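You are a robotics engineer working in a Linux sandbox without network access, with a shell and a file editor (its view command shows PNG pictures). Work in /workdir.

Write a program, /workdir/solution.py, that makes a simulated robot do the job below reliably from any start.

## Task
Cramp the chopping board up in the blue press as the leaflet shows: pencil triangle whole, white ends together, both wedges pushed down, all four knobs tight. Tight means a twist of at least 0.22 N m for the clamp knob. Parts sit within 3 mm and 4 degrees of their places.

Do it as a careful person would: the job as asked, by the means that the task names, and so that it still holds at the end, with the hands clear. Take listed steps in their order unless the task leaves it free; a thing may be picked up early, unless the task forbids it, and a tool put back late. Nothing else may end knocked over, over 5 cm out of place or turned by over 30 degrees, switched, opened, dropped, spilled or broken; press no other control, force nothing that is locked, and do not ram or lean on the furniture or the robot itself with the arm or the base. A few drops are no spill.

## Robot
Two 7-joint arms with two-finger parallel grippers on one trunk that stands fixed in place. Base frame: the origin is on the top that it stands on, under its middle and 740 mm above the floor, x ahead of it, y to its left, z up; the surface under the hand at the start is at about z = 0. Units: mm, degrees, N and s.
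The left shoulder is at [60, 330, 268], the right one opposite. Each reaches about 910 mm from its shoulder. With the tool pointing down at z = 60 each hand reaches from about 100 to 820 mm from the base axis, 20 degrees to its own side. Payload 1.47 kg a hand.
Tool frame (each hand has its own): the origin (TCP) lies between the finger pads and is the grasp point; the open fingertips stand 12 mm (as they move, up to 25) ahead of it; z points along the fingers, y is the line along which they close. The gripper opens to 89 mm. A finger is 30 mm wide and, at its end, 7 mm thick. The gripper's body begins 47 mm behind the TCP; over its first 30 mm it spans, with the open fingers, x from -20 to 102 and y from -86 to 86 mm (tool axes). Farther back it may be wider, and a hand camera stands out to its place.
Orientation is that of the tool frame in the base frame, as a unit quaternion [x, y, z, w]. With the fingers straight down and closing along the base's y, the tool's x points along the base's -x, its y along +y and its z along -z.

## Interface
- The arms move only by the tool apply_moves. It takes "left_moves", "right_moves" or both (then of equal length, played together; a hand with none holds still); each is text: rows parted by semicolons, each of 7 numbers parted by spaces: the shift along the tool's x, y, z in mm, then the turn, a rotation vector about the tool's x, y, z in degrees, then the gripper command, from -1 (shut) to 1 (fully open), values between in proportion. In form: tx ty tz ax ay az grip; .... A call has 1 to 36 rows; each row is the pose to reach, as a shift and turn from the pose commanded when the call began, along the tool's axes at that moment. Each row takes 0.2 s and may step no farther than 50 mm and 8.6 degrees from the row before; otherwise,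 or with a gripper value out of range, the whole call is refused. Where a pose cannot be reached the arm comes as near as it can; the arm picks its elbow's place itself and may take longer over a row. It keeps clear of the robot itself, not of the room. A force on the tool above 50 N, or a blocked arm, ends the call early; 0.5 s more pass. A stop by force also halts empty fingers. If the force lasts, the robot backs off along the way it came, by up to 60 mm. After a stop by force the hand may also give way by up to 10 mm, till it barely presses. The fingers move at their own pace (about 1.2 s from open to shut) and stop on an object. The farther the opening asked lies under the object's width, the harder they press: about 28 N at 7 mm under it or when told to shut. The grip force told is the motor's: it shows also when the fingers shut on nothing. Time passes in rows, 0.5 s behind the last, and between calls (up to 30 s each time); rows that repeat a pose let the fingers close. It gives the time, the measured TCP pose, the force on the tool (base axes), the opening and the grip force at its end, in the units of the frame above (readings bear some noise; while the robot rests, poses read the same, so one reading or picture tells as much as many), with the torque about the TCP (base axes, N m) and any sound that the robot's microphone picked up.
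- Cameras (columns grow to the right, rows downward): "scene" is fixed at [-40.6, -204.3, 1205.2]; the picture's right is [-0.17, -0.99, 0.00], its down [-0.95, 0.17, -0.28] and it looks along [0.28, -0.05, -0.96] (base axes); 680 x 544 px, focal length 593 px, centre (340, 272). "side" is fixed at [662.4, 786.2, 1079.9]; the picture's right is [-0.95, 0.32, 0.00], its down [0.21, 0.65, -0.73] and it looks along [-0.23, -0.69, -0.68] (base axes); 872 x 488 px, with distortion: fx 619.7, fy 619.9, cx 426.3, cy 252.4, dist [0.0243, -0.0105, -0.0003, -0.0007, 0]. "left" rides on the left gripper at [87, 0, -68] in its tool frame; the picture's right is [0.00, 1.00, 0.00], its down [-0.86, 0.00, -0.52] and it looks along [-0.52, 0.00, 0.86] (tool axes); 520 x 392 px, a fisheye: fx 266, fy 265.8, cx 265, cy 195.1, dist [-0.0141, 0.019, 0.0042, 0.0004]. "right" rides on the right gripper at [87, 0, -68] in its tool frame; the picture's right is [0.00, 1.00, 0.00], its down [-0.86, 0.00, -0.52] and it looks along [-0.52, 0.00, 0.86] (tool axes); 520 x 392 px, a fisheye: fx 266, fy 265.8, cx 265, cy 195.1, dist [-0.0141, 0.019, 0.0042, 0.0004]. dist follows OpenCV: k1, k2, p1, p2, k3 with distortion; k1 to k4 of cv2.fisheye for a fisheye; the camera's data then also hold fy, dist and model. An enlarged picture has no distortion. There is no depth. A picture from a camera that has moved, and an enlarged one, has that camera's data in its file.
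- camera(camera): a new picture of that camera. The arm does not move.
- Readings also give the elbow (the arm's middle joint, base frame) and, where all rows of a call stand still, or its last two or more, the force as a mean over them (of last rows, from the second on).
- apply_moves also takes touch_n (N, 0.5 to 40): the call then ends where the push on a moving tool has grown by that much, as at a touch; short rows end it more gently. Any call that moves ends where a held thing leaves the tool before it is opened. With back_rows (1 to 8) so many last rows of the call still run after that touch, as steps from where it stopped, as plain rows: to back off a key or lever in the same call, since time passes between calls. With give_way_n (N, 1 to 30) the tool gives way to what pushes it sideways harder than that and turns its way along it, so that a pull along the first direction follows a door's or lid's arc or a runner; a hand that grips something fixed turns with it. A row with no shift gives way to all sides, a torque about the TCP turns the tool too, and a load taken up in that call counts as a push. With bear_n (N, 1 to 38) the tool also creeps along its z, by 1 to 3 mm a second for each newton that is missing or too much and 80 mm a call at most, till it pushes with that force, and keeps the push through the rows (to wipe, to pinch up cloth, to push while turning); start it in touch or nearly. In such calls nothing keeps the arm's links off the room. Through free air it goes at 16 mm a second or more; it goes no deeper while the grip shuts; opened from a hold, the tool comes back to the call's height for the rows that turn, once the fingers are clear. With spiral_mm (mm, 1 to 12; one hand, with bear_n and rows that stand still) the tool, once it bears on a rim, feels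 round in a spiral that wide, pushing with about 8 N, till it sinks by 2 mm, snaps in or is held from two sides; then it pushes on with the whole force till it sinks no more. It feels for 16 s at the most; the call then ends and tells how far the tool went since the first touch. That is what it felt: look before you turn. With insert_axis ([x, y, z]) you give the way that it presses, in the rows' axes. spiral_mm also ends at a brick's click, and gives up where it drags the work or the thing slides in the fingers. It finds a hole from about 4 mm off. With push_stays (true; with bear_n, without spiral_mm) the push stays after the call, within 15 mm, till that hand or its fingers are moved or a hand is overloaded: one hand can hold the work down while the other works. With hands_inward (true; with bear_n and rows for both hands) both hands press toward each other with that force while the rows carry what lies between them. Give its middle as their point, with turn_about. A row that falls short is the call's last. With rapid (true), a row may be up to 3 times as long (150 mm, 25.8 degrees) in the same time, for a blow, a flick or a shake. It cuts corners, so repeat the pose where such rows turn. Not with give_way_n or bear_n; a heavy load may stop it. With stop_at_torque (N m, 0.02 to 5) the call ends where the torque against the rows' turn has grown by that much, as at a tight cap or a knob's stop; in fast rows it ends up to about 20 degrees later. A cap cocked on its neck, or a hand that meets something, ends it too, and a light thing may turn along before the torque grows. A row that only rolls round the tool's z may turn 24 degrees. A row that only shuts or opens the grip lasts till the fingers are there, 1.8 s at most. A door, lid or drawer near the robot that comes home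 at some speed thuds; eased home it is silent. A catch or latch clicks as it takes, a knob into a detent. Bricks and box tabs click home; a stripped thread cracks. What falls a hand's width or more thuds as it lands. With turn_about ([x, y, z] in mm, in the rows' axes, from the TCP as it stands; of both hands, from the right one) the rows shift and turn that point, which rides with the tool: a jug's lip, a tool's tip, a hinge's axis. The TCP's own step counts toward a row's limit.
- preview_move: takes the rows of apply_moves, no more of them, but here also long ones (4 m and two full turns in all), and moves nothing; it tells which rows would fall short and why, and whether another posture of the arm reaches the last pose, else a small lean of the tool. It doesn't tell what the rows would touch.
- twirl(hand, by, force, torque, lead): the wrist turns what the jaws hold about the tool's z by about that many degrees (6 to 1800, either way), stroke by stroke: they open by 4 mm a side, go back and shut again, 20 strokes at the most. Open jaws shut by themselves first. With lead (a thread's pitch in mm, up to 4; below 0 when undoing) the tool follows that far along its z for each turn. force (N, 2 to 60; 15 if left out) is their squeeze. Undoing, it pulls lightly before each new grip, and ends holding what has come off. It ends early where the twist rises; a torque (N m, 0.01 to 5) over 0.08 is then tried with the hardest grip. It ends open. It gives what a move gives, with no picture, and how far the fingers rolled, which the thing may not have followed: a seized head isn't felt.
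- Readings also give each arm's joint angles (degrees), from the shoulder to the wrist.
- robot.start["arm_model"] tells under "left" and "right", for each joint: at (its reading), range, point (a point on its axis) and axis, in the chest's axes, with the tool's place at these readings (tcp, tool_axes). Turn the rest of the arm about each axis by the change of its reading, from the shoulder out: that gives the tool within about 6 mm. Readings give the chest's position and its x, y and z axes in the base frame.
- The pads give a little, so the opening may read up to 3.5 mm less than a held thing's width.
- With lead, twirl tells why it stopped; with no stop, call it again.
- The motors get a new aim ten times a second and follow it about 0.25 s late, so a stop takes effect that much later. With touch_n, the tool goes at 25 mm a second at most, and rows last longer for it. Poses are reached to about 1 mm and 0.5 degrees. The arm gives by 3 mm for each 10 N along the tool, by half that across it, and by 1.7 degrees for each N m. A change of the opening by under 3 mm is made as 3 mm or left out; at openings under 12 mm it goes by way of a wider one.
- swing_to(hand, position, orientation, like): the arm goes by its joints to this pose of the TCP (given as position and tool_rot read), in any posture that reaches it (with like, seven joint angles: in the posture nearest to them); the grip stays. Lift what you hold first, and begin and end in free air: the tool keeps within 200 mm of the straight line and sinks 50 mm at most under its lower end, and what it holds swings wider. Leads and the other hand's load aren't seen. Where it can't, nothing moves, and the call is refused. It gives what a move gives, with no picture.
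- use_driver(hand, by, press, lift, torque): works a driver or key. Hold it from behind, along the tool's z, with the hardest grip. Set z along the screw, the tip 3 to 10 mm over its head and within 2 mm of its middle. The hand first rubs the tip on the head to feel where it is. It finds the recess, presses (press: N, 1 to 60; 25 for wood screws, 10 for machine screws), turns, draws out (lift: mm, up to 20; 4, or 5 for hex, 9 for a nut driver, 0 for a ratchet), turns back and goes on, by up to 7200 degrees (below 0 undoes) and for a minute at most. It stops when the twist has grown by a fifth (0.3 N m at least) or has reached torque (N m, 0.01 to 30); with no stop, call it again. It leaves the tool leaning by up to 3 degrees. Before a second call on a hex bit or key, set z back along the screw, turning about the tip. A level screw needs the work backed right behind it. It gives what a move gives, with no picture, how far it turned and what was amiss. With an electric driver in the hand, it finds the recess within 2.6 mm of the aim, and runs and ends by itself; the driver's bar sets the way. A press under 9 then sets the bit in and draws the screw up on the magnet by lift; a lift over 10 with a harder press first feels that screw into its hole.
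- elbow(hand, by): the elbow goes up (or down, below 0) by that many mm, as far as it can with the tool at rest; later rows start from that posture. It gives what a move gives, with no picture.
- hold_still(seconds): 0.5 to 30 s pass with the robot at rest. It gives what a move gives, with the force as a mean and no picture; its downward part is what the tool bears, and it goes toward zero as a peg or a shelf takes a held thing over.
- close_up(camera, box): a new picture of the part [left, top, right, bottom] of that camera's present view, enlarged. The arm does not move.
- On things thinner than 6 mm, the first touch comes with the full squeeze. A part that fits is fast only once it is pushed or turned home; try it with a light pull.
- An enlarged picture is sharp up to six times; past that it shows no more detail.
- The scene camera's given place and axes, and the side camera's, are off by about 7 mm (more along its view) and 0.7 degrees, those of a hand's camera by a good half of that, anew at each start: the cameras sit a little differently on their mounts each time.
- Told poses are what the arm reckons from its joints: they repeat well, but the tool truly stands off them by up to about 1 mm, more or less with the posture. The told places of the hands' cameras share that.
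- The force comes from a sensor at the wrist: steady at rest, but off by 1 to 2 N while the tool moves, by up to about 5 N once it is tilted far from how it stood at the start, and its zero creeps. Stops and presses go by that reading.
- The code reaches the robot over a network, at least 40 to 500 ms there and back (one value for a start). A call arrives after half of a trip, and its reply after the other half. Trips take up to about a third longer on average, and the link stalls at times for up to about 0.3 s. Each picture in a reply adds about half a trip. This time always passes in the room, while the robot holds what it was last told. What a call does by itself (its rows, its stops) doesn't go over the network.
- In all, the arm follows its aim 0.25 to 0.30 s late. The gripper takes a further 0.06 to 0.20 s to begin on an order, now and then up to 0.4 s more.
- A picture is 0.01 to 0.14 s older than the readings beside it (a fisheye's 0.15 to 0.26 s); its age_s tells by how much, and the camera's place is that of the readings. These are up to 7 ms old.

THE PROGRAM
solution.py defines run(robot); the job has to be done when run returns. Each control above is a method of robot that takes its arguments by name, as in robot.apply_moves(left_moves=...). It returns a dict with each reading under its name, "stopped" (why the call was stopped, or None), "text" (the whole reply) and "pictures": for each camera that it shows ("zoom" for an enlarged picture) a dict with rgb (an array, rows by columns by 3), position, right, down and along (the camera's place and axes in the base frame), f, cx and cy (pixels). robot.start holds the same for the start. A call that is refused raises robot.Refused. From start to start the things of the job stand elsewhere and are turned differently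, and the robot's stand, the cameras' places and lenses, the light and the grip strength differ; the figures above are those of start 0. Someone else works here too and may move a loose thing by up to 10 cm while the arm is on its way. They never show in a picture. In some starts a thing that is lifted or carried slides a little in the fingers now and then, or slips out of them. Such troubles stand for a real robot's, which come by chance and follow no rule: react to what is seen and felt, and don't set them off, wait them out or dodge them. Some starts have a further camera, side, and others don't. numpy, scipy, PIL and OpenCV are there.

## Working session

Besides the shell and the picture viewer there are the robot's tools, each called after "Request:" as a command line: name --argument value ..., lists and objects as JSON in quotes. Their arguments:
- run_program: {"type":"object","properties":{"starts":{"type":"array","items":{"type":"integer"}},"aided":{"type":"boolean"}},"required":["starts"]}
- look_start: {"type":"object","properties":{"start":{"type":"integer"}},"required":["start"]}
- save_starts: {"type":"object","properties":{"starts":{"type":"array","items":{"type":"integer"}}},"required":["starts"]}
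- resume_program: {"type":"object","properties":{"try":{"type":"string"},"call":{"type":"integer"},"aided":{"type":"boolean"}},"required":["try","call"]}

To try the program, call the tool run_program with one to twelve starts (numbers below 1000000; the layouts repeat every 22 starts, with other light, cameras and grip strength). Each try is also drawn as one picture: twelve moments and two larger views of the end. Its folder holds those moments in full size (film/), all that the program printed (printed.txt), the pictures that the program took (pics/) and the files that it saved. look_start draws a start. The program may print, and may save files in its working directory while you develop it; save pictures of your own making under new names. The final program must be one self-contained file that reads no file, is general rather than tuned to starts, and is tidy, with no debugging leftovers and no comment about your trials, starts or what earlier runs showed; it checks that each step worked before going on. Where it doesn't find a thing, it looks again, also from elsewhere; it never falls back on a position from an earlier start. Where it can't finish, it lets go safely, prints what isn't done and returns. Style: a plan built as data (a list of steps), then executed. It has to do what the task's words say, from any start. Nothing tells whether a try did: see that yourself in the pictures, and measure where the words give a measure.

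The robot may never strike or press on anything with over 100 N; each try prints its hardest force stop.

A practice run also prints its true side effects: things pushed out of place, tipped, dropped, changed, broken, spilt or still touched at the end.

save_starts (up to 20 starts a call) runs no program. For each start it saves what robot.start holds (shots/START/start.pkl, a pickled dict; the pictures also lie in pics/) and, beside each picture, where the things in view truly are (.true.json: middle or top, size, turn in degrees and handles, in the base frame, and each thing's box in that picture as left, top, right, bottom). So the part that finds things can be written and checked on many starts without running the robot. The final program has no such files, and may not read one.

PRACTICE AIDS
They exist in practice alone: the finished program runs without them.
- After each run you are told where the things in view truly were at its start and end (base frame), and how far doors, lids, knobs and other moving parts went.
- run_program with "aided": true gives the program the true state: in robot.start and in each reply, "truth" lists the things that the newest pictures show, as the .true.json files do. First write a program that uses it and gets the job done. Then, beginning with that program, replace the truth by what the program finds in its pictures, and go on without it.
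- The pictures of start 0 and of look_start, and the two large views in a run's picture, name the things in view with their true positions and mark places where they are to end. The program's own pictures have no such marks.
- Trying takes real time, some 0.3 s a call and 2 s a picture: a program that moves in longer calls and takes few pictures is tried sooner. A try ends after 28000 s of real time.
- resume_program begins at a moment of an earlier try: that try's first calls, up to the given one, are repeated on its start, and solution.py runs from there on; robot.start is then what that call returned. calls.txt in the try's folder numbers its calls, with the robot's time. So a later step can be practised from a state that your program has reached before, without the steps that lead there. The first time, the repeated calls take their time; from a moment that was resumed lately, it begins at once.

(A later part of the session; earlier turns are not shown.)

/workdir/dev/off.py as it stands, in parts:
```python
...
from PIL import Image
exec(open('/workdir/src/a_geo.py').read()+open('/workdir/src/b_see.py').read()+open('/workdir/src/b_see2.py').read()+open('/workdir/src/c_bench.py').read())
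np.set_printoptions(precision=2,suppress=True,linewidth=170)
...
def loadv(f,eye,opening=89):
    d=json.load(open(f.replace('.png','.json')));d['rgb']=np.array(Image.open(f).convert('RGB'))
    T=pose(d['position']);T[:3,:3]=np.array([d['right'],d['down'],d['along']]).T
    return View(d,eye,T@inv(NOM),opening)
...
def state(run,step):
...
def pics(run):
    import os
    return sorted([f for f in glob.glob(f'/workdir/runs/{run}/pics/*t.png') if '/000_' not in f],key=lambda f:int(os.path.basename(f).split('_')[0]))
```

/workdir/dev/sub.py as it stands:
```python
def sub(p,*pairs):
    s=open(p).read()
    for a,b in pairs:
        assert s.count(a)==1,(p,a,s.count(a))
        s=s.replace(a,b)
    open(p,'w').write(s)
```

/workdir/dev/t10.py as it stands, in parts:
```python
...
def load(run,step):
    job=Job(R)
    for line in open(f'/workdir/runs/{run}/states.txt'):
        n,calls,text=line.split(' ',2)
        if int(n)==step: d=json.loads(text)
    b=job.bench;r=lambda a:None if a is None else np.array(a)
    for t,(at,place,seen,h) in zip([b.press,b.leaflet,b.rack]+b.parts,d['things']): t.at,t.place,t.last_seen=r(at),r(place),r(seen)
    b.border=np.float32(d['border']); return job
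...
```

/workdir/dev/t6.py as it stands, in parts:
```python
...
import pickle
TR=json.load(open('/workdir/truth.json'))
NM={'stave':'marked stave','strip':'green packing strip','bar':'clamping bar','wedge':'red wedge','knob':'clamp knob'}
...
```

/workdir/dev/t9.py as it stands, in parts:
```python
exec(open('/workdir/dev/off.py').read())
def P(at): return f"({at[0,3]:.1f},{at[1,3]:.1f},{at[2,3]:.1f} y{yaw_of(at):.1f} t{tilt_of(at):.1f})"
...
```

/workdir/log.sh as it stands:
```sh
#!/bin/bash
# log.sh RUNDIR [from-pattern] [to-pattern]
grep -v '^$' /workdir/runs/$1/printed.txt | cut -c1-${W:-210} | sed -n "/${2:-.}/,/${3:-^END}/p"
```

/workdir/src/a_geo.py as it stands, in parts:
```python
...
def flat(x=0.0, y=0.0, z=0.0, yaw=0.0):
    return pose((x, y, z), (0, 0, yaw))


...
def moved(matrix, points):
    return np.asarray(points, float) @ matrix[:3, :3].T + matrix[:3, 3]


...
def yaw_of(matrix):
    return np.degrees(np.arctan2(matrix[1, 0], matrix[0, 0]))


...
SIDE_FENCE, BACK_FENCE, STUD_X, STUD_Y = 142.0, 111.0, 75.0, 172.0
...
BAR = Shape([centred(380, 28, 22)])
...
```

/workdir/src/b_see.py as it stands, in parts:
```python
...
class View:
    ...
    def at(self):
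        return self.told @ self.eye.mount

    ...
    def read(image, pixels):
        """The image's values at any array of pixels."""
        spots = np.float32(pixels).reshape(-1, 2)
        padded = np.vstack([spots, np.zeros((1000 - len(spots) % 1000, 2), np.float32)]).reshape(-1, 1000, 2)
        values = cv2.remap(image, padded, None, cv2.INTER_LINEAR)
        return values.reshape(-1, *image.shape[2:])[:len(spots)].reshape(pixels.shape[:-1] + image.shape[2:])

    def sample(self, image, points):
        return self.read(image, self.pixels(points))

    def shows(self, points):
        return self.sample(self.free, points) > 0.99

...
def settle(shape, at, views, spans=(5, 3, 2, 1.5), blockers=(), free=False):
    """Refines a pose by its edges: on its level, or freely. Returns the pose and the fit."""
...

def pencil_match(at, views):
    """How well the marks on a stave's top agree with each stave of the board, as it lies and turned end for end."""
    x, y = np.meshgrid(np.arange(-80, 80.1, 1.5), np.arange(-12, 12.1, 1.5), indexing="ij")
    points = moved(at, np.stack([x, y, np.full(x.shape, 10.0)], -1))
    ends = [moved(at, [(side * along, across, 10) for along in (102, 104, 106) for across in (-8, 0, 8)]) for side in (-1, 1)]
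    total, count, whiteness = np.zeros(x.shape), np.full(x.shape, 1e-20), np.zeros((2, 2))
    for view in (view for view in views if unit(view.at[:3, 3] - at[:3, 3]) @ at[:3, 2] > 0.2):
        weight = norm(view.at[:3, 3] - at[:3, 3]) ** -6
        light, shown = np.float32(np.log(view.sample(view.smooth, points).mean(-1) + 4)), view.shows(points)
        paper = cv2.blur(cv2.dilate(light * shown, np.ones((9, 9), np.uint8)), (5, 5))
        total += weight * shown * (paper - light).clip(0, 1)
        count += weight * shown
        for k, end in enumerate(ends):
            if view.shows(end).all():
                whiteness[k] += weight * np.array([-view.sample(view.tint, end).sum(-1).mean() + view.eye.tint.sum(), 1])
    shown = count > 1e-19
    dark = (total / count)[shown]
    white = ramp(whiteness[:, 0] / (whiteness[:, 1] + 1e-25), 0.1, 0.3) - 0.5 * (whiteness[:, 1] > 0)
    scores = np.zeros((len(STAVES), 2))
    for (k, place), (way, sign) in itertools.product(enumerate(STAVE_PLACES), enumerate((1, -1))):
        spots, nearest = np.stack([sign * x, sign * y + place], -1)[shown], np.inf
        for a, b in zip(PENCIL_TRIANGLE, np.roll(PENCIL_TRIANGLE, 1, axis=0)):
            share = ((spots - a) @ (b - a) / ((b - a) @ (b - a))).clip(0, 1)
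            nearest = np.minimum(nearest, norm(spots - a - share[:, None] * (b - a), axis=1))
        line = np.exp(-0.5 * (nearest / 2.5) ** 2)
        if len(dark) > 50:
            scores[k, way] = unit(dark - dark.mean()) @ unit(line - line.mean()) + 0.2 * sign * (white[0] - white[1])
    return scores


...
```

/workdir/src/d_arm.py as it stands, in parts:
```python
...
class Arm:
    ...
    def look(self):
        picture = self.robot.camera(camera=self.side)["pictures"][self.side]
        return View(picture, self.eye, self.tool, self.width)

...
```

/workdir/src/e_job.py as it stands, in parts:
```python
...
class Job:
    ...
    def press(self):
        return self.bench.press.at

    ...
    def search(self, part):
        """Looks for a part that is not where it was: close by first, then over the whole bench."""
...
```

```bash
cd /workdir; f(){ grep -v '^$' runs/$1/printed.txt | grep -B$3 -A$4 -m1 -- "$2" | cut -c1-175; echo; }; f 022_start4 'stave 2(314.2,-199.9' 0 14 | grep inspect; f 022_start4 'did not close on the knob' 9 14;  f 022_start5 'did not close on the stave' 8 10
```

```text
       inspect Fit[s0.97 seen1.00 [-0.1  0.   0.1]]
       inspect Fit[s0.97 seen1.00 [-0.1  4.   0.1]]
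       inspect Fit[s0.52 seen1.00 [-0.1  2.3  0. ]]
       inspect Fit[s0.97 seen1.00 [-0.1  0.1  0.1]]
#147   inspect(stave 2(314.2,-199.0,40.0 y0.0 t0.0) (0.0,70.0,40.0 y0.0 t0.0)) -> None [-0.1  0.   0.   0.1]
#654   travel(right (467.9,-676.0,136.3 y-40.5 t20.0)) -> None err[-0.5 -0.3  0.8] q[-47.   8.   7. 131.  -3.  21.   3.]
#655   look(right) ->  pic71
#655   locate(right knob(512.4,-714.0,15.0 y4.5 t0.0) -40.51) -> True knob(513.3,-714.3,15.0 y4.5 t0.0)
#655 t1306 >> pick_up(right knob(513.3,-714.3,15.0 y4.5 t0.0) G[6.0 (513.3,-714.3,40.8 y-40.5 t0.0) o54])
#656   travel(right (513.3,-714.3,70.8 y-40.5 t0.0)) -> None err[ 0.3  0.2 -0.2] q[-47.  34.   8.  96.  -6.  50.   4.]
#657   grip(right 54.00) -> None | (513.7,-714.1,70.9 y-40.5 t0.1) f[ 0.6 -1.2  0.4] m[21 11  1] w54.3
#658   feel(right (513.3,-714.3,40.8 y-40.5 t0.0) 5 5) -> False | (513.1,-714.4,40.9 y-40.5 t0.1) f[ 1.  -1.2  0.7] m[20 16  0] w54.3
#659   grip(right 0) -> None | (513.2,-714.4,40.9 y-40.5 t0.1) f[ 0.7 -1.2  0.9] m[20 12  0] w0.0
#659   lose(knob(513.3,-714.3,15.0 y4.5 t0.0)) -> None 
!!TROUBLE the fingers did not close on the knob as they should
#659 t1313 >> recover()
#660 t1315 ===== 18 start a knob on its stud {'x': -75.0, 'y': 172.0} real1424
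#660 t1315 >> fetch(knob)
#660 t1315 >> search(knobNone)
#660 t1315 >> search_near(knobNone [ 513.3 -714.3   15. ])
#661   travel(right (539.8,-714.3,226.3 y0.0 t20.0)) -> None err[-0.5  0.1 -0. ] q[-58.  18.  18. 100.  10.  48. -48.]
#662   look(right) ->  pic72
#663   travel(right (412.3,-640.6,226.3 y0.0 t20.0)) -> None err[0.1 0.1 0.2] q[-63.  -9.  16. 131.  24.  46. -62.]
#664   look(right) ->  pic73
#665   travel(right (412.3,-787.9,226.3 y0.0 t20.0)) -> None err[-0.2 -0.3 -0.2] q[-71.  14.  14. 105.  17.  52. -67.]
#666   look(right) ->  pic74
#666   find_fallen(knobNone [] [[321.88,704.68],[-905.66,-522.86]]) -> [[0.85,(426.0,-723.9,15.0 y-68.4 t0.0)],[0.83,(425.9,-723.9,15.0 y-22.7 t0.0)],[0.83,(425.9,-723.8,15.0 
#667   travel(right (410.0,-650.3,91.3 y0.0 t20.0)) -> None err[-0.6  0.9  0.4] q[-64.   7.  19. 138.  30.  24. -72.]
#668   look(right) ->  pic75

#163   look(right) ->  pic31
#163   locate(right stave 5(286.7,-671.1,10.0 y-175.5 t0.0) -175.52) -> True stave 5(287.2,-670.6,10.0 y-175.5 t0.0)
#163 t379 >> pick_up(right stave 5(287.2,-670.6,10.0 y-175.5 t0.0) G[5.8 (267.3,-672.2,31.6 y-175.5 t0.0) o56])
#164   travel(right (267.3,-672.2,61.6 y-175.5 t0.0)) -> None err[-0.6 -0.   0.1] q[  2.   9. -60. 143.  14.  33. 106.]
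#165   grip(right 56.00) -> None | (267.0,-672.2,61.8 y-175.4 t0.3) f[ 0.3  0.  -0.1] m[0 6 1] w55.9
#166   feel(right (267.3,-672.2,31.6 y-175.5 t0.0) 5 5) -> True | (267.6,-672.7,34.2 y-175.4 t0.4) f[0.3 0.2 1. ] m[ 1 13  3] w55.9
#167   grip(right 0) -> None | (267.6,-672.3,34.0 y-175.3 t0.5) f[ 0.2  0.4 -0.1] m[-5  4  1] w0.0
#167   lose(stave 5(287.2,-670.6,10.0 y-175.5 t0.0)) -> None 
!!TROUBLE the fingers did not close on the stave 5 as they should
#167 t387 >> recover()
#168 t390 ===== 6 lay stave 5 {'name': 'stave 5', 'y': np.float64(-54.0), 'depth': 13, 'gap': 16.5} real447
#168 t390 >> search(stave 5None)
#168 t390 >> search_near(stave 5None [ 287.2 -670.6   10. ])
#170   travel(right (313.7,-670.6,226.3 y0.0 t20.0)) -> None err[ 0.1 -0.4 -0.6] q[ 25. -62. -69. 134. -48.  66. -20.]
#171   look(right) ->  pic32
#172   travel(right (186.2,-597.0,226.3 y0.0 t20.0)) -> None err[-0.2  1.2  0.4] q[ -6. -80. -54. 152. -44.  79. -29.]
#173   look(right) ->  pic33
#174   travel(right (186.2,-744.2,226.3 y0.0 t20.0)) -> None err[-0.1 -0.9 -0.4] q[ 14. -70. -71. 126. -51.  76. -37.]
#175   look(right) ->  pic34
```

```bash
cd /workdir; f(){ grep -v '^$' runs/$1/printed.txt | grep -B$3 -A$4 -m1 -- "$2" | cut -c1-175; echo; }; f 022_start8 'strip is not seen' 12 6; f 022_start8 'does not meet the stud' 16 8;  f 022_start8 'fell short' 5 14; f 022_start12 'fell short' 8 6
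```

```text
       check_hold Fit[s0.27 seen0.24 [0.8 0.1 1.8 0.1 0. ]]
       check_hold Fit[s0.35 seen0.29 [ 0.5  0.1  1.2 -0.2  0. ]]
       check_hold Fit[s0.27 seen0.34 [ 0.6  0.2  1.2 -0.2  0.1]]
       check_hold Fit[s0.31 seen0.24 [-0.7  0.1 -1.1 -0.4  0. ]]
       check_hold Fit[s0.33 seen0.27 [-0.9  0.1 -1.9 -0.1  0. ]]
       check_hold Fit[s0.27 seen0.34 [-0.8  0.2 -1.9  0.   0.1]]
       check_hold Fit[s0.23 seen0.26 [ 0.7  0.1  1.6 -0.4  0. ]]
       check_hold Fit[s0.23 seen0.30 [ 1.5  0.1  3.2 -1.1  0. ]]
       check_hold Fit[s0.39 seen0.33 [-2.4  0.1 -5.7  1.   0.1]]
       check_hold Fit[s0.21 seen0.26 [-0.7  0.1 -1.3  0.2  0. ]]
       check_hold Fit[s0.20 seen0.30 [ 0.2  0.1  0.6 -0.   0. ]]
       check_hold Fit[s0.23 seen0.37 [ 1.2  0.1  2.9 -1.   0. ]]
!!TROUBLE the strip is not seen in the fingers
#224 t481 >> recover()
#225 t483 >> put_aside(right)
#225 t483 >> spare_place(right stripNone (-69.9,0.0,27.9 y0.0 t0.0) (0.0,0.0,9.0 y0.0 t0.0) 0 {})
#225   spare_place(right stripNone (-69.9,0.0,27.9 y0.0 t0.0) (0.0,0.0,9.0 y0.0 t0.0) 0 {}) -> (250.0,0.0,9.0 y0.0 t0.0) 
#225 t483 >> set_down(right (250.0,0.0,9.0 y0.0 t0.0))
#226   travel(right (319.9,0.0,58.9 y0.0 t0.0)) -> None err[1.2 0.7 0.9] q[ 39.   8.  12. 139.  -3.  33.  54.]

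#555   locate(right knob(291.1,282.6,15.0 y87.8 t0.0) 72.76) -> True knob(292.5,281.9,15.0 y87.8 t0.0)
#555 t1145 >> pick_up(right knob(292.5,281.9,15.0 y87.8 t0.0) G[6.0 (292.5,281.9,40.8 y72.8 t0.0) o54])
    elbow {'hand': 'right', 'by': 250} [-106.7, -46.0, 174.1, 76.3, 4.8, 57.7, -6.3]
#557   travel(right (292.5,281.9,70.8 y72.8 t0.0)) -> None err[ 0.4 -0.1  0.1] q[-107.  -46.  174.   76.    5.   58.   -6.]
#558   grip(right 54.00) -> None | (293.1,281.8,71.0 y72.9 t0.2) f[ 0.4  0.1 -0.1] m[-2  5  0] w53.6
#559   feel(right (292.5,281.9,40.8 y72.8 t0.0) 5 5) -> False | (292.0,281.9,40.7 y72.9 t0.3) f[ 0.3  0.1 -0.1] m[-1  5  0] w53.6
#560   grip(right 0) -> None | (292.1,282.0,40.9 y72.9 t0.3) f[0.2 0.2 0.2] m[-2  2  0] w34.6
#560   lose(knob(292.5,281.9,15.0 y87.8 t0.0)) -> None 
    elbow {'hand': 'right', 'by': 250} [-175.2, 86.0, 137.8, 172.6, -41.9, 91.5, -89.5]
#564   travel(right (191.2,-442.0,147.9 y89.5 t0.0)) -> None err[-0.1  0.4 -1. ] q[-175.   86.  138.  173.  -42.   92.  -90.]
#565   look(right) ->  pic57
       check_hold Fit[s0.79 seen0.68 [-0.2  0.2  1.   1.  -0. ]]
#565   check_hold(right) -> None hold(-0.1,0.2,26.9 y-0.0 t1.0)[-0. -1.  0.]
    elbow {'hand': 'right', 'by': 250} [-175.0, 86.9, 138.0, 173.4, -42.8, 91.9, -89.3]
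#567   travel(right (191.0,-441.5,131.9 y89.5 t1.0)) -> None err[-0.7 -0.4 12.5] q[-175.   87.  138.  173.  -43.   92.  -89.]
#568   feel(right (191.0,-441.5,114.9 y89.5 t1.0) 3 1.50) -> False | (191.0,-441.6,141.3 y89.8 t0.8) f[ 0.2  0.2 -0.6] m[-3  2  0] w34.6 part(-75.0,-172.1,114.4 y89.8 t0.2)
!!TROUBLE the knob does not meet the stud
#568 t1170 >> recover()
!!TROUBLE the right arm fell short of its aim
#569 t1171 ===== 20 start a knob on its stud {'x': -75.0, 'y': -172.0} real1245
#569 t1171 >> fetch(knob)
#571   travel(right (300.9,-674.0,360.0 y-55.0 t0.0)) -> None err[-0.3 -0.3  0.2] q[-150.   35.  119.  105.  -31.   93.   27.]
!!TROUBLE the right arm refused a move: it found no way there; nothing moved
#572 t1177 >> recover()
#572 t1177 >> put_aside(right)

    elbow {'hand': 'right', 'by': 250} [-175.0, 86.9, 138.0, 173.4, -42.8, 91.9, -89.3]
#567   travel(right (191.0,-441.5,131.9 y89.5 t1.0)) -> None err[-0.7 -0.4 12.5] q[-175.   87.  138.  173.  -43.   92.  -89.]
#568   feel(right (191.0,-441.5,114.9 y89.5 t1.0) 3 1.50) -> False | (191.0,-441.6,141.3 y89.8 t0.8) f[ 0.2  0.2 -0.6] m[-3  2  0] w34.6 part(-75.0,-172.1,114.4 y89.8 t0.2)
!!TROUBLE the knob does not meet the stud
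#568 t1170 >> recover()
!!TROUBLE the right arm fell short of its aim
#569 t1171 ===== 20 start a knob on its stud {'x': -75.0, 'y': -172.0} real1245
#569 t1171 >> fetch(knob)
#571   travel(right (300.9,-674.0,360.0 y-55.0 t0.0)) -> None err[-0.3 -0.3  0.2] q[-150.   35.  119.  105.  -31.   93.   27.]
!!TROUBLE the right arm refused a move: it found no way there; nothing moved
#572 t1177 >> recover()
#572 t1177 >> put_aside(right)
#572 t1177 >> spare_place(right knobNone (-0.1,0.2,26.9 y-0.0 t1.0) (0.0,0.0,15.0 y0.0 t0.0) 0 {})
#572   spare_place(right knobNone (-0.1,0.2,26.9 y-0.0 t1.0) (0.0,0.0,15.0 y0.0 t0.0) 0 {}) -> (300.0,250.0,15.0 y0.0 t0.0) 
#572 t1177 >> set_down(right (300.0,250.0,15.0 y0.0 t0.0))
#574   travel(right (300.6,250.2,55.9 y-0.0 t1.0)) -> None err[-0.5 -1.1 -1.3] q[-91. -46. 151.  85.  26.  56.  52.]
#575   feel(right (300.6,250.2,37.9 y-0.0 t1.0) 3 1.50) -> True | (300.4,250.3,47.6 y-0.1 t1.1) f[0.2 0.  0.6] m[-3  4  0] w34.6 part(33.5,520.0,20.7 y-0.1 t0.3)
#576   grip(right 48.60) -> None | (300.4,250.3,47.5 y-0.1 t1.1) f[ 0.4  0.  -0.4] m[0 5 0] w48.3
#577 t1192 ===== 20 start a knob on its stud {'x': -75.0, 'y': -172.0} real1270
#577 t1192 >> fetch(knob)

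#277   look(right) ->  pic42
       inspect Fit[s1.00 seen1.00 [ 0.5  0.4 -0.1]]
       inspect Fit[s1.00 seen1.00 [ 0.5  4.4 -0.1]]
       inspect Fit[s0.56 seen1.00 [ 1.3 -6.6 -0. ]]
       inspect Fit[s1.00 seen1.00 [ 0.5  0.4 -0.1]]
#277   inspect(strip(313.6,-391.1,39.0 y0.1 t0.0) (0.0,-122.0,39.0 y0.0 t0.0)) -> None [0.5 0.4 0.  0.1]
#277 t582 ===== 9 drive the back wedge {'x': 34} real641
#277 t582 >> fetch(wedge)
!!TROUBLE the right arm fell short of its aim
#279 t590 >> recover()
#280 t592 ===== 9 drive the back wedge {'x': 34} real647
#280 t592 >> fetch(wedge)
    elbow {'hand': 'right', 'by': 250} [-3.7, -16.5, -43.4, 107.1, -11.4, 85.2, 10.4]
#283   travel(right (300.9,-674.0,360.0 y-55.0 t0.0)) -> None err[-0.5  1.2 -0.1] q[ -4. -16. -43. 107. -11.  85.  10.]
    swing_to {'hand': 'right', 'position': [300.90210326743943, -674.0438586013765, 360.0], 'orientation': [0.8870108331782217, -0.4617486132350339, -2.827394806045067e-17, 5.
```

```bash
cd /workdir; grep -h -E 'travel\(right|swing_to|elbow' runs/022_start8/printed.txt | sed -E 's/.*travel\(right \(([^ ]*) y([^ ]*) t([^)]*)\).*q\[(.*)\]/T \1 y\2 \4/; s/.*(swing_to|elbow).*\} (.*)/\1 \2/' | tr -s ' ' | sed -n 11,75p; python3 -c "
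import pickle;d=pickle.load(open('shots/0/start.pkl','rb'));m=d['arm_model']['right'];print(m if len(str(m))<1500 else str(m)[:1500])"
```

```text
T 296.2,-269.8,190.0 y-105.7 7. -46. 7. 160. 6. 66. 115.
T 296.2,-269.8,190.0 y14.3 34. -48. -18. 160. -15. 67. 14.
elbow [19.0, -46.7, -4.4, 161.0, -3.4, 65.6, -117.0]
T 296.2,-269.8,190.0 y134.3 19. -47. -4. 161. -3. 66. -117.
T 243.4,-488.3,136.3 y-177.0 -79. -36. 48. 155. 13. 67. 129.
T 225.3,-491.4,85.3 y2.9 -38. -37. -8. 174. -7. 43. -42.
T 306.7,-152.6,130.8 y-0.0 -2. -30. 39. 157. 24. 50. 18.
T 266.2,-127.1,123.5 y-0.0 10. -38. 32. 166. 41. 47. 9.
T 266.2,-194.5,166.3 y90.0 21. -53. -3. 171. 20. 57. -81.
T 215.7,-612.0,136.3 y3.9 -36. -30. -37. 160. 2. 39. -76.
T 293.7,-607.5,61.8 y3.7 -30. -2. -20. 150. -1. 31. -52.
T 282.5,-177.6,132.1 y-0.0 8. -37. 28. 163. 21. 53. 18.
T 266.2,-161.1,123.5 y-0.0 16. -41. 20. 170. 32. 47. 10.
T 266.2,-219.5,166.3 y90.0 25. -57. -15. 172. 8. 58. -78.
T 322.7,-26.9,136.3 y178.4 60. 5. -18. 126. 17. 65. -146.
T 244.4,-24.8,60.8 y178.3 65. -3. -7. 152. -1. 31. -119.
T 282.2,-216.6,130.0 y-0.0 21. -39. 7. 167. 6. 52. 22.
T 266.2,-205.1,123.5 y-0.0 24. -46. -1. 174. 14. 49. 15.
T 266.2,-258.5,166.3 y90.0 30. -64. -33. 171. -11. 64. -72.
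T 201.9,-543.4,136.3 y1.4 -31. -60. -49. 172. -30. 51. -48.
T 280.0,-541.6,61.4 y1.4 -5. -15. -42. 161. -20. 32. -31.
T 281.9,-257.6,131.9 y-0.0 18. -45. 0. 170. 0. 55. 18.
T 266.2,-243.1,123.5 y-0.0 20. -50. -8. 175. 7. 52. 10.
T 266.2,-299.5,166.3 y90.0 27. -67. -40. 169. -18. 69. -76.
T 190.3,122.0,136.3 y0.4 52. 7. 30. 128. -32. 48. 103.
T 268.5,122.0,60.5 y0.3 44. 21. 21. 122. -12. 39. 73.
T 281.6,-299.6,130.7 y-0.0 12. -47. -5. 171. -5. 56. 12.
T 266.2,-289.1,123.5 y-0.0 12. -53. -15. 176. 0. 56. 2.
T 266.2,-341.5,166.3 y90.0 23. -66. -45. 166. -22. 72. -82.
T 431.5,-678.9,136.3 y-177.6 0. 33. -46. 98. 9. 72. 130.
T 352.9,-682.4,61.6 y-177.6 -4. 19. -46. 130. 22. 38. 112.
T 281.5,-340.6,132.1 y-0.0 28. -55. -34. 170. -31. 64. 22.
T 266.2,-325.1,123.5 y-0.0 25. -62. -42. 173. -28. 64. 15.
T 266.2,-382.5,166.3 y90.0 37. -86. -60. 160. -42. 89. -70.
T 323.1,46.8,136.3 y-178.4 160. -64. -91. 111. -45. 82. -96.
elbow [175.3, -24.8, -116.7, 133.7, -35.7, 40.0, 83.4]
T 284.4,45.4,57.0 y1.4 175. -25. -117. 134. -36. 40. 83.
elbow [20.1, -54.5, -33.9, 169.2, -30.3, 63.6, 13.4]
T 282.3,-373.6,135.7 y-0.0 20. -54. -34. 169. -30. 64. 13.
T 266.2,-361.1,123.5 y-0.0 17. -57. -42. 171. -26. 63. 4.
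T 266.2,-421.5,166.3 y90.0 32. -79. -61. 156. -40. 87. -80.
T 410.0,-277.2,136.3 y87.6 76. -57. -76. 148. -43. 56. -54.
elbow [117.3, -3.6, -90.7, 142.2, -6.0, 37.8, -56.5]
T 417.4,-149.6,90.8 y87.5 117. -4. -91. 142. -6. 38. -56.
elbow [10.3, -33.0, -24.0, 160.5, -16.6, 51.5, 0.4]
T 336.1,-393.1,136.9 y-0.0 10. -33. -24. 160. -17. 52. 0.
T 319.9,0.0,58.9 y0.0 39. 8. 12. 139. -3. 33. 54.
T 308.5,0.0,136.3 y180.0 31. 7. 16. 124. 14. 64. -141.
T 262.1,-0.9,58.8 y0.1 32. 3. 26. 146. -2. 31. 60.
T 276.5,-393.1,136.7 y-0.0 3. -50. -21. 170. -19. 60. -1.
T 342.2,-376.7,123.5 y-0.0 15. -29. -33. 159. -5. 49. -11.
T 190.2,-376.6,123.5 y-0.0 -7. -80. -36. 179. -24. 83. -9.
T 266.2,-450.5,166.3 y90.0 44. -102. -63. 150. -52. 107. -68.
T 406.7,-111.0,136.3 y40.9 107. -56. -76. 149. -74. 52. 40.
elbow [165.0, -15.9, -130.9, 127.1, -16.9, 43.6, 4.6]
T 450.6,-73.8,97.1 y40.7 165. -16. -131. 127. -17. 44. 5.
T 300.2,-414.5,143.0 y-90.0 121. 45. -144. 162. 32. 64. 42.
T 300.9,-674.0,360.0 y-55.0 95. 12. -154. 107. 6. 84. -5.
swing_to [-52.6, -11.1, -2.1, 107.2, -0.4, 83.9, 0.3]
T 499.6,59.3,136.3 y80.5 4. 24. 37. 114. 0. 33. -44.
T 509.2,116.1,97.1 y79.7 27. 42. 24. 83. -19. 59. -24.
T 232.2,-414.3,143.1 y-90.0 -30. -57. -1. 173. 4. 66. 58.
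T 232.2,-413.6,135.1 y-90.0 -30. -56. -0. 174. 4. 65. 58.
T 300.2,-413.6,135.1 y-90.0 -26. -36. 4. 164. 8. 54. 62.
T 232.2,-413.6,135.1 y-90.0 -30. -56. 0. 173. 4. 65. 58.
{'at': [-87.79, -15.24, -0.91, 120.43, -0.25, 74.81, 91.41], 'range': [[-175.0, 175.0], [-116.0, 118.0], [-175.0, 175.0], [-3.0, 181.0], [-175.0, 175.0], [-95.0, 178.0], [-175.0, 175.0]], 'point': [[60.0, -330.0, 0.0], [60.0, -330.0, 0.0], [57.0, -253.0, 282.7], [58.2, -303.7, 296.5], [66.4, -654.4, 281.5], [66.4, -654.4, 281.5], [68.2, -730.4, 184.5]], 'axis': [[0.0, 0.0, 1.0], [0.9993, 0.0385, 0.0], [-0.0101, 0.2627, 0.9648], [0.9997, 0.0232, 0.0042], [0.0235, -0.9648, -0.2621], [0.9997, 0.0244, -0.0001], [-0.0001, 0.0001, -1.0]], 'slides': [False, False, False, False, False, False, False], 'tcp': [68.2, -730.4, 34.7], 'tool_axes': [[-1.0, 0.0002, 0.0001], [0.0002, 1.0, 0.0001], [-0.0001, 0.0001, -1.0]]}
```

```bash
cd /workdir; W=150 ./log.sh 022_start4 '===== 18' '^END' | grep -v -E 'travel|look\(|grip\(|lose|Fit|elbow' | sed -E 's/\(right /(/; s/ -> False| -> None//; s/ f\[[^]]*\]//' | awk 'NR>14' | grep -v -E 'feel\(.* 5\) \|' | head -120
```

```text
#674 t1336 >> pick_up(knob(427.0,-724.5,15.0 y89.5 t0.0) G[6.0 (427.0,-724.5,40.8 y-45.5 t0.0) o54])
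#682   check_hold(right) hold(0.3,0.2,25.9 y0.0 t0.8)[ 0.  -0.8 -0. ]
#684   feel((239.1,-97.1,114.0 y-157.5 t0.8) 3 1.50) -> True | (239.4,-97.9,121.7 y-157.3 t0.8) m[21  6  4] w34.5 part(-74.7,1
#685   bear(4) | (239.4,-97.9,121.7 y-157.3 t0.8) m[21 14  4] w34.5 part(-74.7,171.2,95.7 y-157.3 t0.2)
#688   feel((239.6,-97.7,126.6 y-97.9 t0.8) 7 1) -> True | (239.6,-97.7,120.6 y-97.9 t0.8) m[18 10  3] w34.5 part(-74.6,171.3,
#689 t1370 ===== 19 run the knob down {'x': -75.0, 'y': 172.0} real1486
#689 t1370 >> wind(knob(239.1,-96.9,87.0 y0.0 t0.0) 5.66 24)
#691   roll(-300.49 24) | (238.5,-95.6,120.4 y-156.9 t1.1) m[14 18  1] w44.5
#695   roll(300.00 24 stop_at_torque=0.09) | (239.7,-98.1,119.4 y-97.9 t0.2) m[18  7  4] w34.8
#697   roll(-300.43 24) | (238.9,-97.1,119.8 y-157.2 t0.1) m[24 12  1] w44.5
#701   roll(300.00 24 stop_at_torque=0.09) | (239.6,-97.5,118.2 y-97.7 t0.2) m[21 11  4] w34.8
#703   roll(-300.22 24) | (239.0,-96.7,119.0 y-156.9 t0.3) m[23 16  1] w44.5
#707   roll(300.00 24 stop_at_torque=0.09) -> True | (239.6,-97.7,118.1 y102.2 t0.3) m[21 14  1] w34.5 STOP:stopped in row 6 (
#707   wind(knob(239.1,-96.9,87.0 y0.0 t0.0) 5.66 24) -> True 
#709 t1409 ===== 20 start a knob on its stud {'x': -75.0, 'y': -172.0} real1521
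#709 t1409 >> fetch(knob)
#711   locate(knob(513.4,105.8,15.0 y5.3 t0.0) 50.33) -> True knob(512.3,106.4,15.0 y5.3 t0.0)
#711 t1412 >> pick_up(knob(512.3,106.4,15.0 y5.3 t0.0) G[6.0 (512.3,106.4,40.8 y50.3 t0.0) o54])
#719   check_hold(right) hold(1.1,-0.0,25.8 y-0.0 t0.3)[ 0.  -0.3  0. ]
#721   feel((239.8,-441.8,113.8 y118.3 t0.3) 3 1.50) -> True | (240.1,-441.9,120.7 y118.4 t0.4) m[20 16  1] w34.8 part(-74.7,-
#722   bear(4) | (240.1,-441.9,120.7 y118.4 t0.3) m[24 25  0] w34.8 part(-74.8,-172.1,94.9 y118.4 t0.1)
#725   feel((240.6,-441.6,125.4 y178.3 t0.5) 7 1) -> True | (240.6,-441.5,119.4 y178.2 t0.5) m[29 11  3] w34.8 part(-74.7,-172
#726 t1444 ===== 21 run the knob down {'x': -75.0, 'y': -172.0} real1559
#726 t1444 >> wind(knob(239.4,-440.9,87.0 y0.0 t0.0) 5.66 24)
#728   roll(-300.54 24) | (238.9,-440.4,118.9 y119.0 t0.3) m[25 16  1] w44.5
#732   roll(300.00 24 stop_at_torque=0.09) | (239.3,-441.5,119.5 y177.8 t0.2) m[41 14 -3] w34.5
#734   roll(-300.62 24) | (239.4,-441.0,119.5 y118.9 t0.5) m[23 13  0] w45.2
#738   roll(300.00 24 stop_at_torque=0.09) -> True | (240.8,-441.9,118.9 y-27.4 t0.6) m[19  9  4] w34.8 STOP:stopped in row 8 
#738   wind(knob(239.4,-440.9,87.0 y0.0 t0.0) 5.66 24) -> True 
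#740 t1470 ===== 22 seat a bar's knobs evenly {'x': 75.0} real1584
#740 t1470 >> wind(knob(389.4,-440.8,87.0 y0.0 t0.0) 5 9)
#746   roll(300.00 9 stop_at_torque=0.09) -> True | (389.4,-442.5,114.3 y-122.4 t0.1) m[18 13 -7] w34.5 STOP:stopped in row 30
#746   wind(knob(389.4,-440.8,87.0 y0.0 t0.0) 5 9) -> True 
#746 t1492 >> wind(knob(389.4,-440.8,87.0 y0.0 t0.0) -0.23 9)
#748   roll(-70.36 24) | (389.5,-442.6,114.4 y-51.2 t0.3) m[22 20  0] w45.2
#752   roll(-65.29 9) | (389.1,-441.8,114.5 y13.7 t0.1) m[21 15 -4] w34.5
#752   wind(knob(389.4,-440.8,87.0 y0.0 t0.0) -0.23 9) 
#754 t1502 >> wind(knob(389.1,-96.8,87.0 y0.0 t0.0) 5 9)
#760   roll(300.00 9 stop_at_torque=0.09) -> True | (389.9,-97.9,113.7 y-46.4 t0.1) m[14 21  8] w34.8 STOP:stopped in row 27 (
#760   wind(knob(389.1,-96.8,87.0 y0.0 t0.0) 5 9) -> True 
#762 t1527 ===== 23 seat a bar's knobs evenly {'x': -75.0} real1668
#762 t1527 >> wind(knob(239.4,-440.9,87.0 y0.0 t0.0) 5 9)
#768   roll(300.00 9 stop_at_torque=0.09) | (239.9,-441.4,117.7 y177.9 t0.5) m[15 15  4] w34.5
#770   roll(-300.52 24) | (239.2,-441.4,118.4 y119.1 t0.2) m[18 15  1] w45.2
#774   roll(300.00 9 stop_at_torque=0.09) | (239.5,-441.3,116.6 y177.9 t0.2) m[ 0 16  4] w34.8
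#776   roll(-300.34 24) | (240.1,-441.0,117.9 y118.7 t0.1) m[22 17  0] w44.5
#780   roll(300.00 9 stop_at_torque=0.09) | (239.2,-441.7,116.3 y178.1 t0.3) m[30 21  1] w34.8
#782   roll(-299.52 24) | (239.1,-441.5,117.5 y117.9 t0.4) m[22 19  0] w44.5
#786   roll(300.00 9 stop_at_torque=0.09) | (238.8,-441.4,114.2 y178.3 t0.4) m[21 14  4] w34.5
#788   roll(-269.88 24) | (239.0,-440.6,115.5 y88.2 t0.3) m[26 16  1] w45.2
#792   roll(240.00 9 stop_at_torque=0.09) | (239.6,-441.7,114.0 y-151.4 t0.2) m[35 24  4] w34.5
#792   wind(knob(239.4,-440.9,87.0 y0.0 t0.0) 5 9) 
!!TROUBLE a knob does not meet its bar
#792 t1622 >> recover()
#794 t1625 ===== 23 seat a bar's knobs evenly {'x': -75.0} real1786
#794 t1625 >> wind(knob(239.4,-440.9,87.0 y0.0 t0.0) 5 9)
#796   roll(-269.71 24) | (239.3,-440.6,159.6 y118.5 t0.5) m[21 18  1] w45.2
#800   roll(300.00 9 stop_at_torque=0.09) -> True | (240.1,-441.7,113.2 y-34.0 t0.3) m[19 30 -7] w34.5 STOP:stopped in row 18 
#800   wind(knob(239.4,-440.9,87.0 y0.0 t0.0) 5 9) -> True 
#800 t1640 >> wind(knob(239.4,-440.9,87.0 y0.0 t0.0) -0.17 9)
#802   roll(22.18 24) | (240.5,-441.7,113.3 y-56.3 t0.4) m[22 21  0] w45.2
#806   roll(-48.40 9) | (239.0,-441.4,113.8 y-7.5 t0.5) m[ 8 39 -4] w34.5
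#806   wind(knob(239.4,-440.9,87.0 y0.0 t0.0) -0.17 9) 
#808 t1651 >> wind(knob(239.1,-96.9,87.0 y0.0 t0.0) 5 9)
#814   roll(300.00 9 stop_at_torque=0.09) | (239.6,-97.9,116.9 y-97.3 t0.3) m[23 15  6] w34.8
#816   roll(-299.80 24) | (238.9,-96.8,117.6 y-157.2 t0.2) m[25 13  2] w44.5
#820   roll(300.00 9 stop_at_torque=0.09) -> True | (239.6,-97.7,117.2 y112.8 t0.6) m[13 26 -2] w34.8 STOP:stopped in row 12 (
#820   wind(knob(239.1,-96.9,87.0 y0.0 t0.0) 5 9) -> True 
#822 t1690 ===== 24 tighten a knob {'x': -75.0, 'y': -172.0} real1914
#827   roll(90 2.50 stop_at_torque=0.19) -> True | (240.0,-441.4,113.6 y27.8 t0.0) m[ 22  26 -11] w34.8 STOP:stopped in row 2 
#828   roll(3 1.50) | (240.0,-441.4,113.6 y25.7 t0.1) m[21 13 18] w34.8
#829   roll(3 1.50) | (240.0,-441.4,113.6 y22.4 t0.1) m[21 15 15] w34.8
#830   roll(3 1.50) | (240.0,-441.4,113.6 y19.5 t0.1) m[23 14 19] w34.8
#831   roll(3 1.50) | (240.0,-441.4,113.6 y16.3 t0.1) m[18 26 25] w34.8
#832   roll(3 1.50) | (240.0,-441.4,113.6 y13.4 t0.2) m[20 12 27] w34.8
#833   roll(3 1.50) | (240.1,-441.4,113.6 y10.6 t0.3) m[13 18 23] w34.8
#834   roll(3 1.50) | (240.1,-441.4,113.5 y7.5 t0.3) m[10 20 23] w34.8
#835   roll(3 1.50) | (240.3,-441.3,113.4 y4.4 t0.4) m[21 19 27] w34.8
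#836   roll(3 1.50) | (240.4,-441.4,113.4 y1.6 t0.1) m[28 26 27] w34.8
#837   roll(3 1.50) | (240.9,-441.7,113.4 y-1.6 t0.0) m[22 17 24] w34.8
#838   roll(3 1.50) | (240.5,-441.7,113.4 y-4.4 t0.3) m[22 17 26] w34.5
#839   roll(3 1.50) | (240.7,-441.7,113.4 y-7.3 t0.3) m[24 10 35] w34.5
#840   roll(3 1.50) | (240.7,-441.8,113.4 y-10.4 t0.2) m[24 20 46] w34.5
#842 t1716 ===== 25 tighten a knob {'x': -75.0, 'y': 172.0} real1990
#847   roll(90 2.50 stop_at_torque=0.19) -> True | (239.1,-96.5,116.4 y108.0 t0.3) m[22 17 -5] w34.8 STOP:stopped in row 3 (ri
#848   roll(3 1.50) | (239.2,-96.5,116.4 y105.5 t0.3) m[22 19 17] w34.8
#849   roll(3 1.50) | (239.3,-96.5,116.4 y102.3 t0.3) m[28 17 18] w34.8
#850   roll(3 1.50) | (239.3,-96.5,116.4 y99.5 t0.4) m[24 21 20] w34.8
#851   roll(3 1.50) | (239.4,-96.5,116.4 y96.3 t0.3) m[25 15 19] w34.8
#852   roll(3 1.50) | (239.5,-96.5,116.4 y93.4 t0.3) m[24 17 21] w34.8
#853   roll(3 1.50) | (239.5,-96.5,116.4 y90.6 t0.4) m[18 23 20] w34.8
#854   roll(3 1.50) | (239.6,-96.5,116.4 y87.6 t0.4) m[22 15 19] w34.8
#855   roll(3 1.50) | (239.7,-96.5,116.3 y84.6 t0.4) m[28 22 17] w34.8
#856   roll(3 1.50) | (239.7,-96.5,116.3 y81.2 t0.5) m[21 20 10] w34.8
#857   roll(3 1.50) | (239.8,-96.5,116.3 y78.4 t0.4) m[29  0 12] w34.8
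#858   roll(3 1.50) | (239.8,-96.5,116.3 y75.3 t0.5) m[23 16 12] w34.8
#859   roll(3 1.50) | (239.9,-96.5,116.3 y72.4 t0.6) m[23  9 12] w34.8
#860   roll(3 1.50) | (240.2,-96.9,116.3 y69.5 t0.4) m[22 -2 12] w34.8
#861   roll(3 1.50) | (240.2,-96.9,116.3 y66.5 t0.5) m[27 13 21] w34.8
#862   roll(3 1.50) | (240.3,-97.0,116.3 y63.5 t0.6) m[14  2 21] w34.8
#863   roll(3 1.50) | (240.3,-97.0,116.3 y60.8 t0.6) m[ 7 -6 22] w34.8
#864   roll(3 1.50) | (240.4,-97.0,116.3 y57.6 t0.3) m[29  0 32] w34.8
#865   roll(3 1.50) | (240.5,-97.0,116.3 y54.6 t0.5) m[31  4 36] w34.8
#866   roll(3 1.50) | (240.5,-97.0,116.3 y51.6 t0.5) m[25  4 27] w34.8
#867   roll(3 1.50) | (240.6,-97.1,116.2 y48.5 t0.3) m[28  8 26] w34.8
#868   roll(3 1.50) | (240.7,-97.1,116.2 y45.9 t0.4) m[ 10 -13  26] w34.8
#869   roll(3 1.50) | (240.6,-97.0,116.2 y42.6 t0.3) m[32  4 24] w34.8
#870   roll(3 1.50) | (240.6,-97.0,116.2 y39.5 t0.5) m[27  8 27] w34.8
#871   roll(3 1.50) | (240.6,-97.1,116.2 y36.5 t0.5) m[ 8 -4 22] w34.8
#872   roll(3 1.50) | (240.7,-97.2,116.2 y33.6 t0.4) m[17 -8 18] w34.8
#873   roll(3 1.50) | (240.8,-97.2,116.2 y30.3 t0.3) m[-3 -9 26] w34.8
#874   roll(3 1.50) | (240.8,-97.3,116.2 y27.3 t0.5) m[-6 -3 12] w34.8
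#875   roll(3 1.50) | (240.8,-97.4,116.2 y24.6 t0.5) m[28  9 13] w34.8
#876   roll(3 1.50) | (240.8,-97.4,116.2 y21.6 t0.6) m[22  6 26] w34.8
#877   roll(3 1.50) | (240.9,-97.5,116.2 y18.6 t0.5) m[ 0 -6 26] w34.8
#878   roll(3 1.50) | (240.9,-97.7,116.3 y15.4 t0.4) m[-4 -6 32] w34.8
#879   roll(3 1.50) | (241.0,-97.7,116.3 y12.7 t0.3) m[ 7 -9 28] w34.8
#880   roll(3 1.50) | (240.9,-97.8,116.2 y9.8 t0.4) m[-18  -5  42] w34.8
#881   roll(3 1.50) | (240.9,-97.9,116.2 y6.7 t0.5) m[-2  4 28] w34.8
#883 t1764 ===== 26 tighten a knob {'x': 75.0, 'y': -172.0} real2147
```

```bash
cd /workdir
python3 - <<'P'
import sys; sys.path.insert(0,'dev')
from sub import sub
sub('src/b_see.py',('''def pencil_match(at, views):''','''def by_holes(at, views):
    """A bar's pose, set right by its two dark holes: they show much better than its ends. None if they don't."""
    x, y = np.meshgrid(np.arange(-40, 40.1, 0.25), np.arange(-20, 20.1, 0.25), indexing="ij")
    holes = []
    for end in (-STUD_Y, STUD_Y):
        points = moved(at, np.stack([x + end, y, np.full(x.shape, BAR.size[2] / 2)], -1))
        showing = [view for view in views if view.shows(moved(at, [(end - 12, 0, 11), (end + 12, 0, 11)])).all()]
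        if not showing:
            return None
        view = min(showing, key=lambda view: norm(view.at[:3, 3] - points[0, 0]))
        light = view.sample(view.light, points)
        dark = (cv2.GaussianBlur(light, (0, 0), 24) - cv2.GaussianBlur(light, (0, 0), 10)) * (abs(x) < 25) * (abs(y) < 7)
        if dark.max() < 0.1:
            return None
        holes.append(points[np.unravel_index(dark.argmax(), dark.shape)])
    way = holes[1] - holes[0]
    if abs(norm(way) - 2 * STUD_Y) > 6:
        return None
    return flat(*np.mean(holes, axis=0)[:2], at[2, 3], np.degrees(np.arctan2(way[1], way[0])))


def pencil_match(at, views):'''))
P
cat > dev/t11.py <<'P'
exec(open('/workdir/dev/off.py').read().replace("open('/workdir/src/b_see.py').read()","open('/workdir/src/b_see.py').read().replace('        if dark.max() < 0.1','        D.append(float(dark.max()))\\n        if dark.max() < 0.1').replace('    if abs(norm(way) - 2','    D.append(float(norm(way)))\\n    if abs(norm(way) - 2')"))
import re
T=json.load(open('truth.json'))
for s in (0,3,4,5,8,12):
    run=f'022_start{s}'; b,E=state(run,12); fs=pics(run); print(run,'press',b.press.at[:2,3])
    L=[l for l in open(f'runs/{run}/printed.txt') if l.strip()]
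    for k,l in enumerate(L):
        m=re.search(r'locate\((\w+) bar\(([-\d.]+),([-\d.]+),[\d.]+ y([-\d.]+)',l)
        if m:
            n=int(re.search(r'pic(\d+)',[x for x in L[:k] if 'look(' in x][-1]).group(1))
            v=loadv(fs[n-1],E[m.group(1)]); at=flat(float(m.group(2)),float(m.group(3)),11,float(m.group(4)))
            a,_=settle(BAR,at,[v]); D=[]; h=by_holes(a,[v])
            print('  ',at[:2,3],round(yaw_of(at),2),'edges',a[:2,3],round(yaw_of(a),2),'holes',None if h is None else (h[:2,3],round(yaw_of(h),2)),np.array(D))
P
python3 dev/t11.py | sed 's/np.float64//g; s/array//g'
```

```text
022_start0 press [ 264.54 -271.12]
   [296.4 189.5] 178.1 edges [283.31 189.56] 178.08 holes None [0.42]
   [ 450. -250.] 90.0 edges [ 449.81 -237.14] 90.2 holes None [0.48]
   [ 485.  -822.4] 5.6 edges [ 498.93 -819.48] 5.6 holes None [0.55]
   [ 450. -675.] -45.0 edges [ 456.69 -681.49] -45.22 holes None [  0.53   0.77 390.31]
   [ 450. -675.] -45.0 edges [ 454.2  -679.24] -44.71 holes (([ 436.52, -661.92]), (-44.75)) [  0.24   0.21 344.  ]
   [ 450. -675.] -45.0 edges [ 452.4  -677.61] -45.02 holes None [0.02]
   [ 450. -675.] -45.0 edges [ 451.66 -675.45] -44.8 holes None [0.]
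022_start3 press [ 315.67 -269.01]
   [ 348.5 -766.9] 1.4 edges [ 348.53 -766.88] 1.42 holes (([ 348.39, -766.64]), (1.59)) [  0.54   0.39 344.25]
   [365.3 273.3] 177.0 edges [355.75 273.56] 177.04 holes (([366.99, 272.98]), (177.04)) [  0.4    0.55 344.5 ]
   [355.8 273.6] 177.0 edges [354.78 273.84] 176.93 holes (([366.64, 273.21]), (177.1)) [  0.4    0.57 344.25]
   [354.8 273.8] 176.9 edges [354.42 273.66] 176.98 holes (([366.53, 273.15]), (177.1)) [  0.38   0.58 344.75]
   [354.4 273.7] 177.0 edges [354.77 274.02] 177.03 holes (([366.75, 273.4 ]), (177.12)) [  0.4    0.59 344.5 ]
   [354.8 274. ] 177.0 edges [354.4  274.08] 176.98 holes (([366.37, 273.33]), (177.11)) [  0.35   0.56 345.  ]
022_start4 press [ 314.23 -268.89]
   [ 424.8 -788.6] 176.3 edges [ 437.97 -789.09] 176.31 holes None [  0.84   0.72 382.56]
   [ 450. -650.] 45.0 edges [ 449.35 -650.86] 45.25 holes (([ 440.9 , -658.85]), (45.29)) [  0.65   0.71 344.75]
   [ 475. -650.] 45.0 edges [ 467.03 -657.29] 44.9 holes (([ 466.67, -657.11]), (45.02)) [  0.61   0.7  343.75]
   [439.4 194.5] 2.1 edges [447.57 194.9 ] 2.09 holes (([424.47, 193.93]), (2.22)) [  0.7    0.45 344.25]
   [425. 175.] 0.0 edges [417.07 176.15] 0.0 holes (([402.94, 176.15]), (0.09)) [  0.69   0.47 343.75]
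   [425. 175.] 0.0 edges [416.15 176.27] 0.11 holes (([411.4 , 176.14]), (0.15)) [  0.71   0.46 344.  ]
022_start5 press [ 314.91 -269.72]
   [ 470.6 -753. ] 175.5 edges [ 484.07 -753.83] 175.49 holes None [  0.87   0.72 382.56]
   [ 450. -725.] 0.0 edges [ 458.95 -725.22] 0.37 holes None [  0.7    0.79 390.8 ]
   [ 450. -725.] 0.0 edges [ 458.94 -724.67] -0.05 holes None [0.01]
   [ 450. -725.] 0.0 edges [ 454.59 -725.37] -0.1 holes None [0.01]
   [ 450. -725.] 0.0 edges [ 456.25 -724.77] 0.12 holes None [0.01]
022_start8 press [ 266.19 -270.05]
   [ 309.2 -755.9] 2.9 edges [ 311.08 -754.62] 2.86 holes (([ 310.81, -754.39]), (3.03)) [  0.76   0.57 344.5 ]
   [294.5 194.2] -0.1 edges [282.14 193.53] -0.21 holes None [  0.89   0.43 379.56]
022_start12 press [ 313.33 -269.15]
   [ 327.1 -722.3] -1.2 edges [ 340.07 -721.49] -1.26 holes None [0.87]
   [ 350. -725.] 0.0 edges [ 360.29 -723.35] -0.14 holes None [  0.87   0.93 388.56]
   [ 350. -725.] 0.0 edges [ 351.34 -724.19] -0.06 holes (([ 327.34, -723.91]), (0.03)) [  0.85   0.63 344.5 ]
   [ 350. -725.] 0.0 edges [ 354.17 -723.13] 0.26 holes (([ 329.42, -722.87]), (0.3)) [  0.51   0.39 344.  ]
   [ 350. -725.] 0.0 edges [ 358.47 -723.05] 0.02 holes None [0.02]
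```

```bash
cd /workdir; grep -B2 -m1 'locate(right bar' runs/022_start5/printed.txt | cut -c1-100; cat > dev/t12.py <<'P'
exec(open('/workdir/dev/off.py').read())
b,E=state('022_start5',12); fs=pics('022_start5')
v=loadv(fs[50],E['right']); at=flat(484.07,-753.83,11,175.49)
x, y = np.meshgrid(np.arange(-40, 40.1, 0.25), np.arange(-20, 20.1, 0.25), indexing="ij")
ims=[]
for end in (-172,172):
    pts=moved(at, np.stack([x + end, y, np.full(x.shape, 11)], -1))
    l=v.sample(v.light,pts); ims.append(np.uint8(np.clip(v.sample(v.rgb,pts)*2,0,255)))
    d=cv2.GaussianBlur(l, (0, 0), 24) - cv2.GaussianBlur(l, (0, 0), 10)
    ims.append(np.uint8(np.clip(128+d*150,0,255))[...,None].repeat(3,2))
im=np.hstack(ims); full=np.uint8(np.clip(v.rgb*1.6,0,255))
Image.fromarray(np.hstack([full,np.pad(im,((0,392-321),(0,0),(0,0)))])).save('v/m.png')
P
python3 dev/t12.py
```

```text
#343   travel(right (412.3,-748.4,267.3 y-4.5 t20.0)) -> None err[ 0.  -0.3 -0.8] q[  4.   9. -63. 1
#344   look(right) ->  pic51
#344   locate(right bar(470.6,-753.0,11.0 y175.5 t0.0) -4.50) -> True bar(484.1,-753.8,11.0 y175.5 t
```

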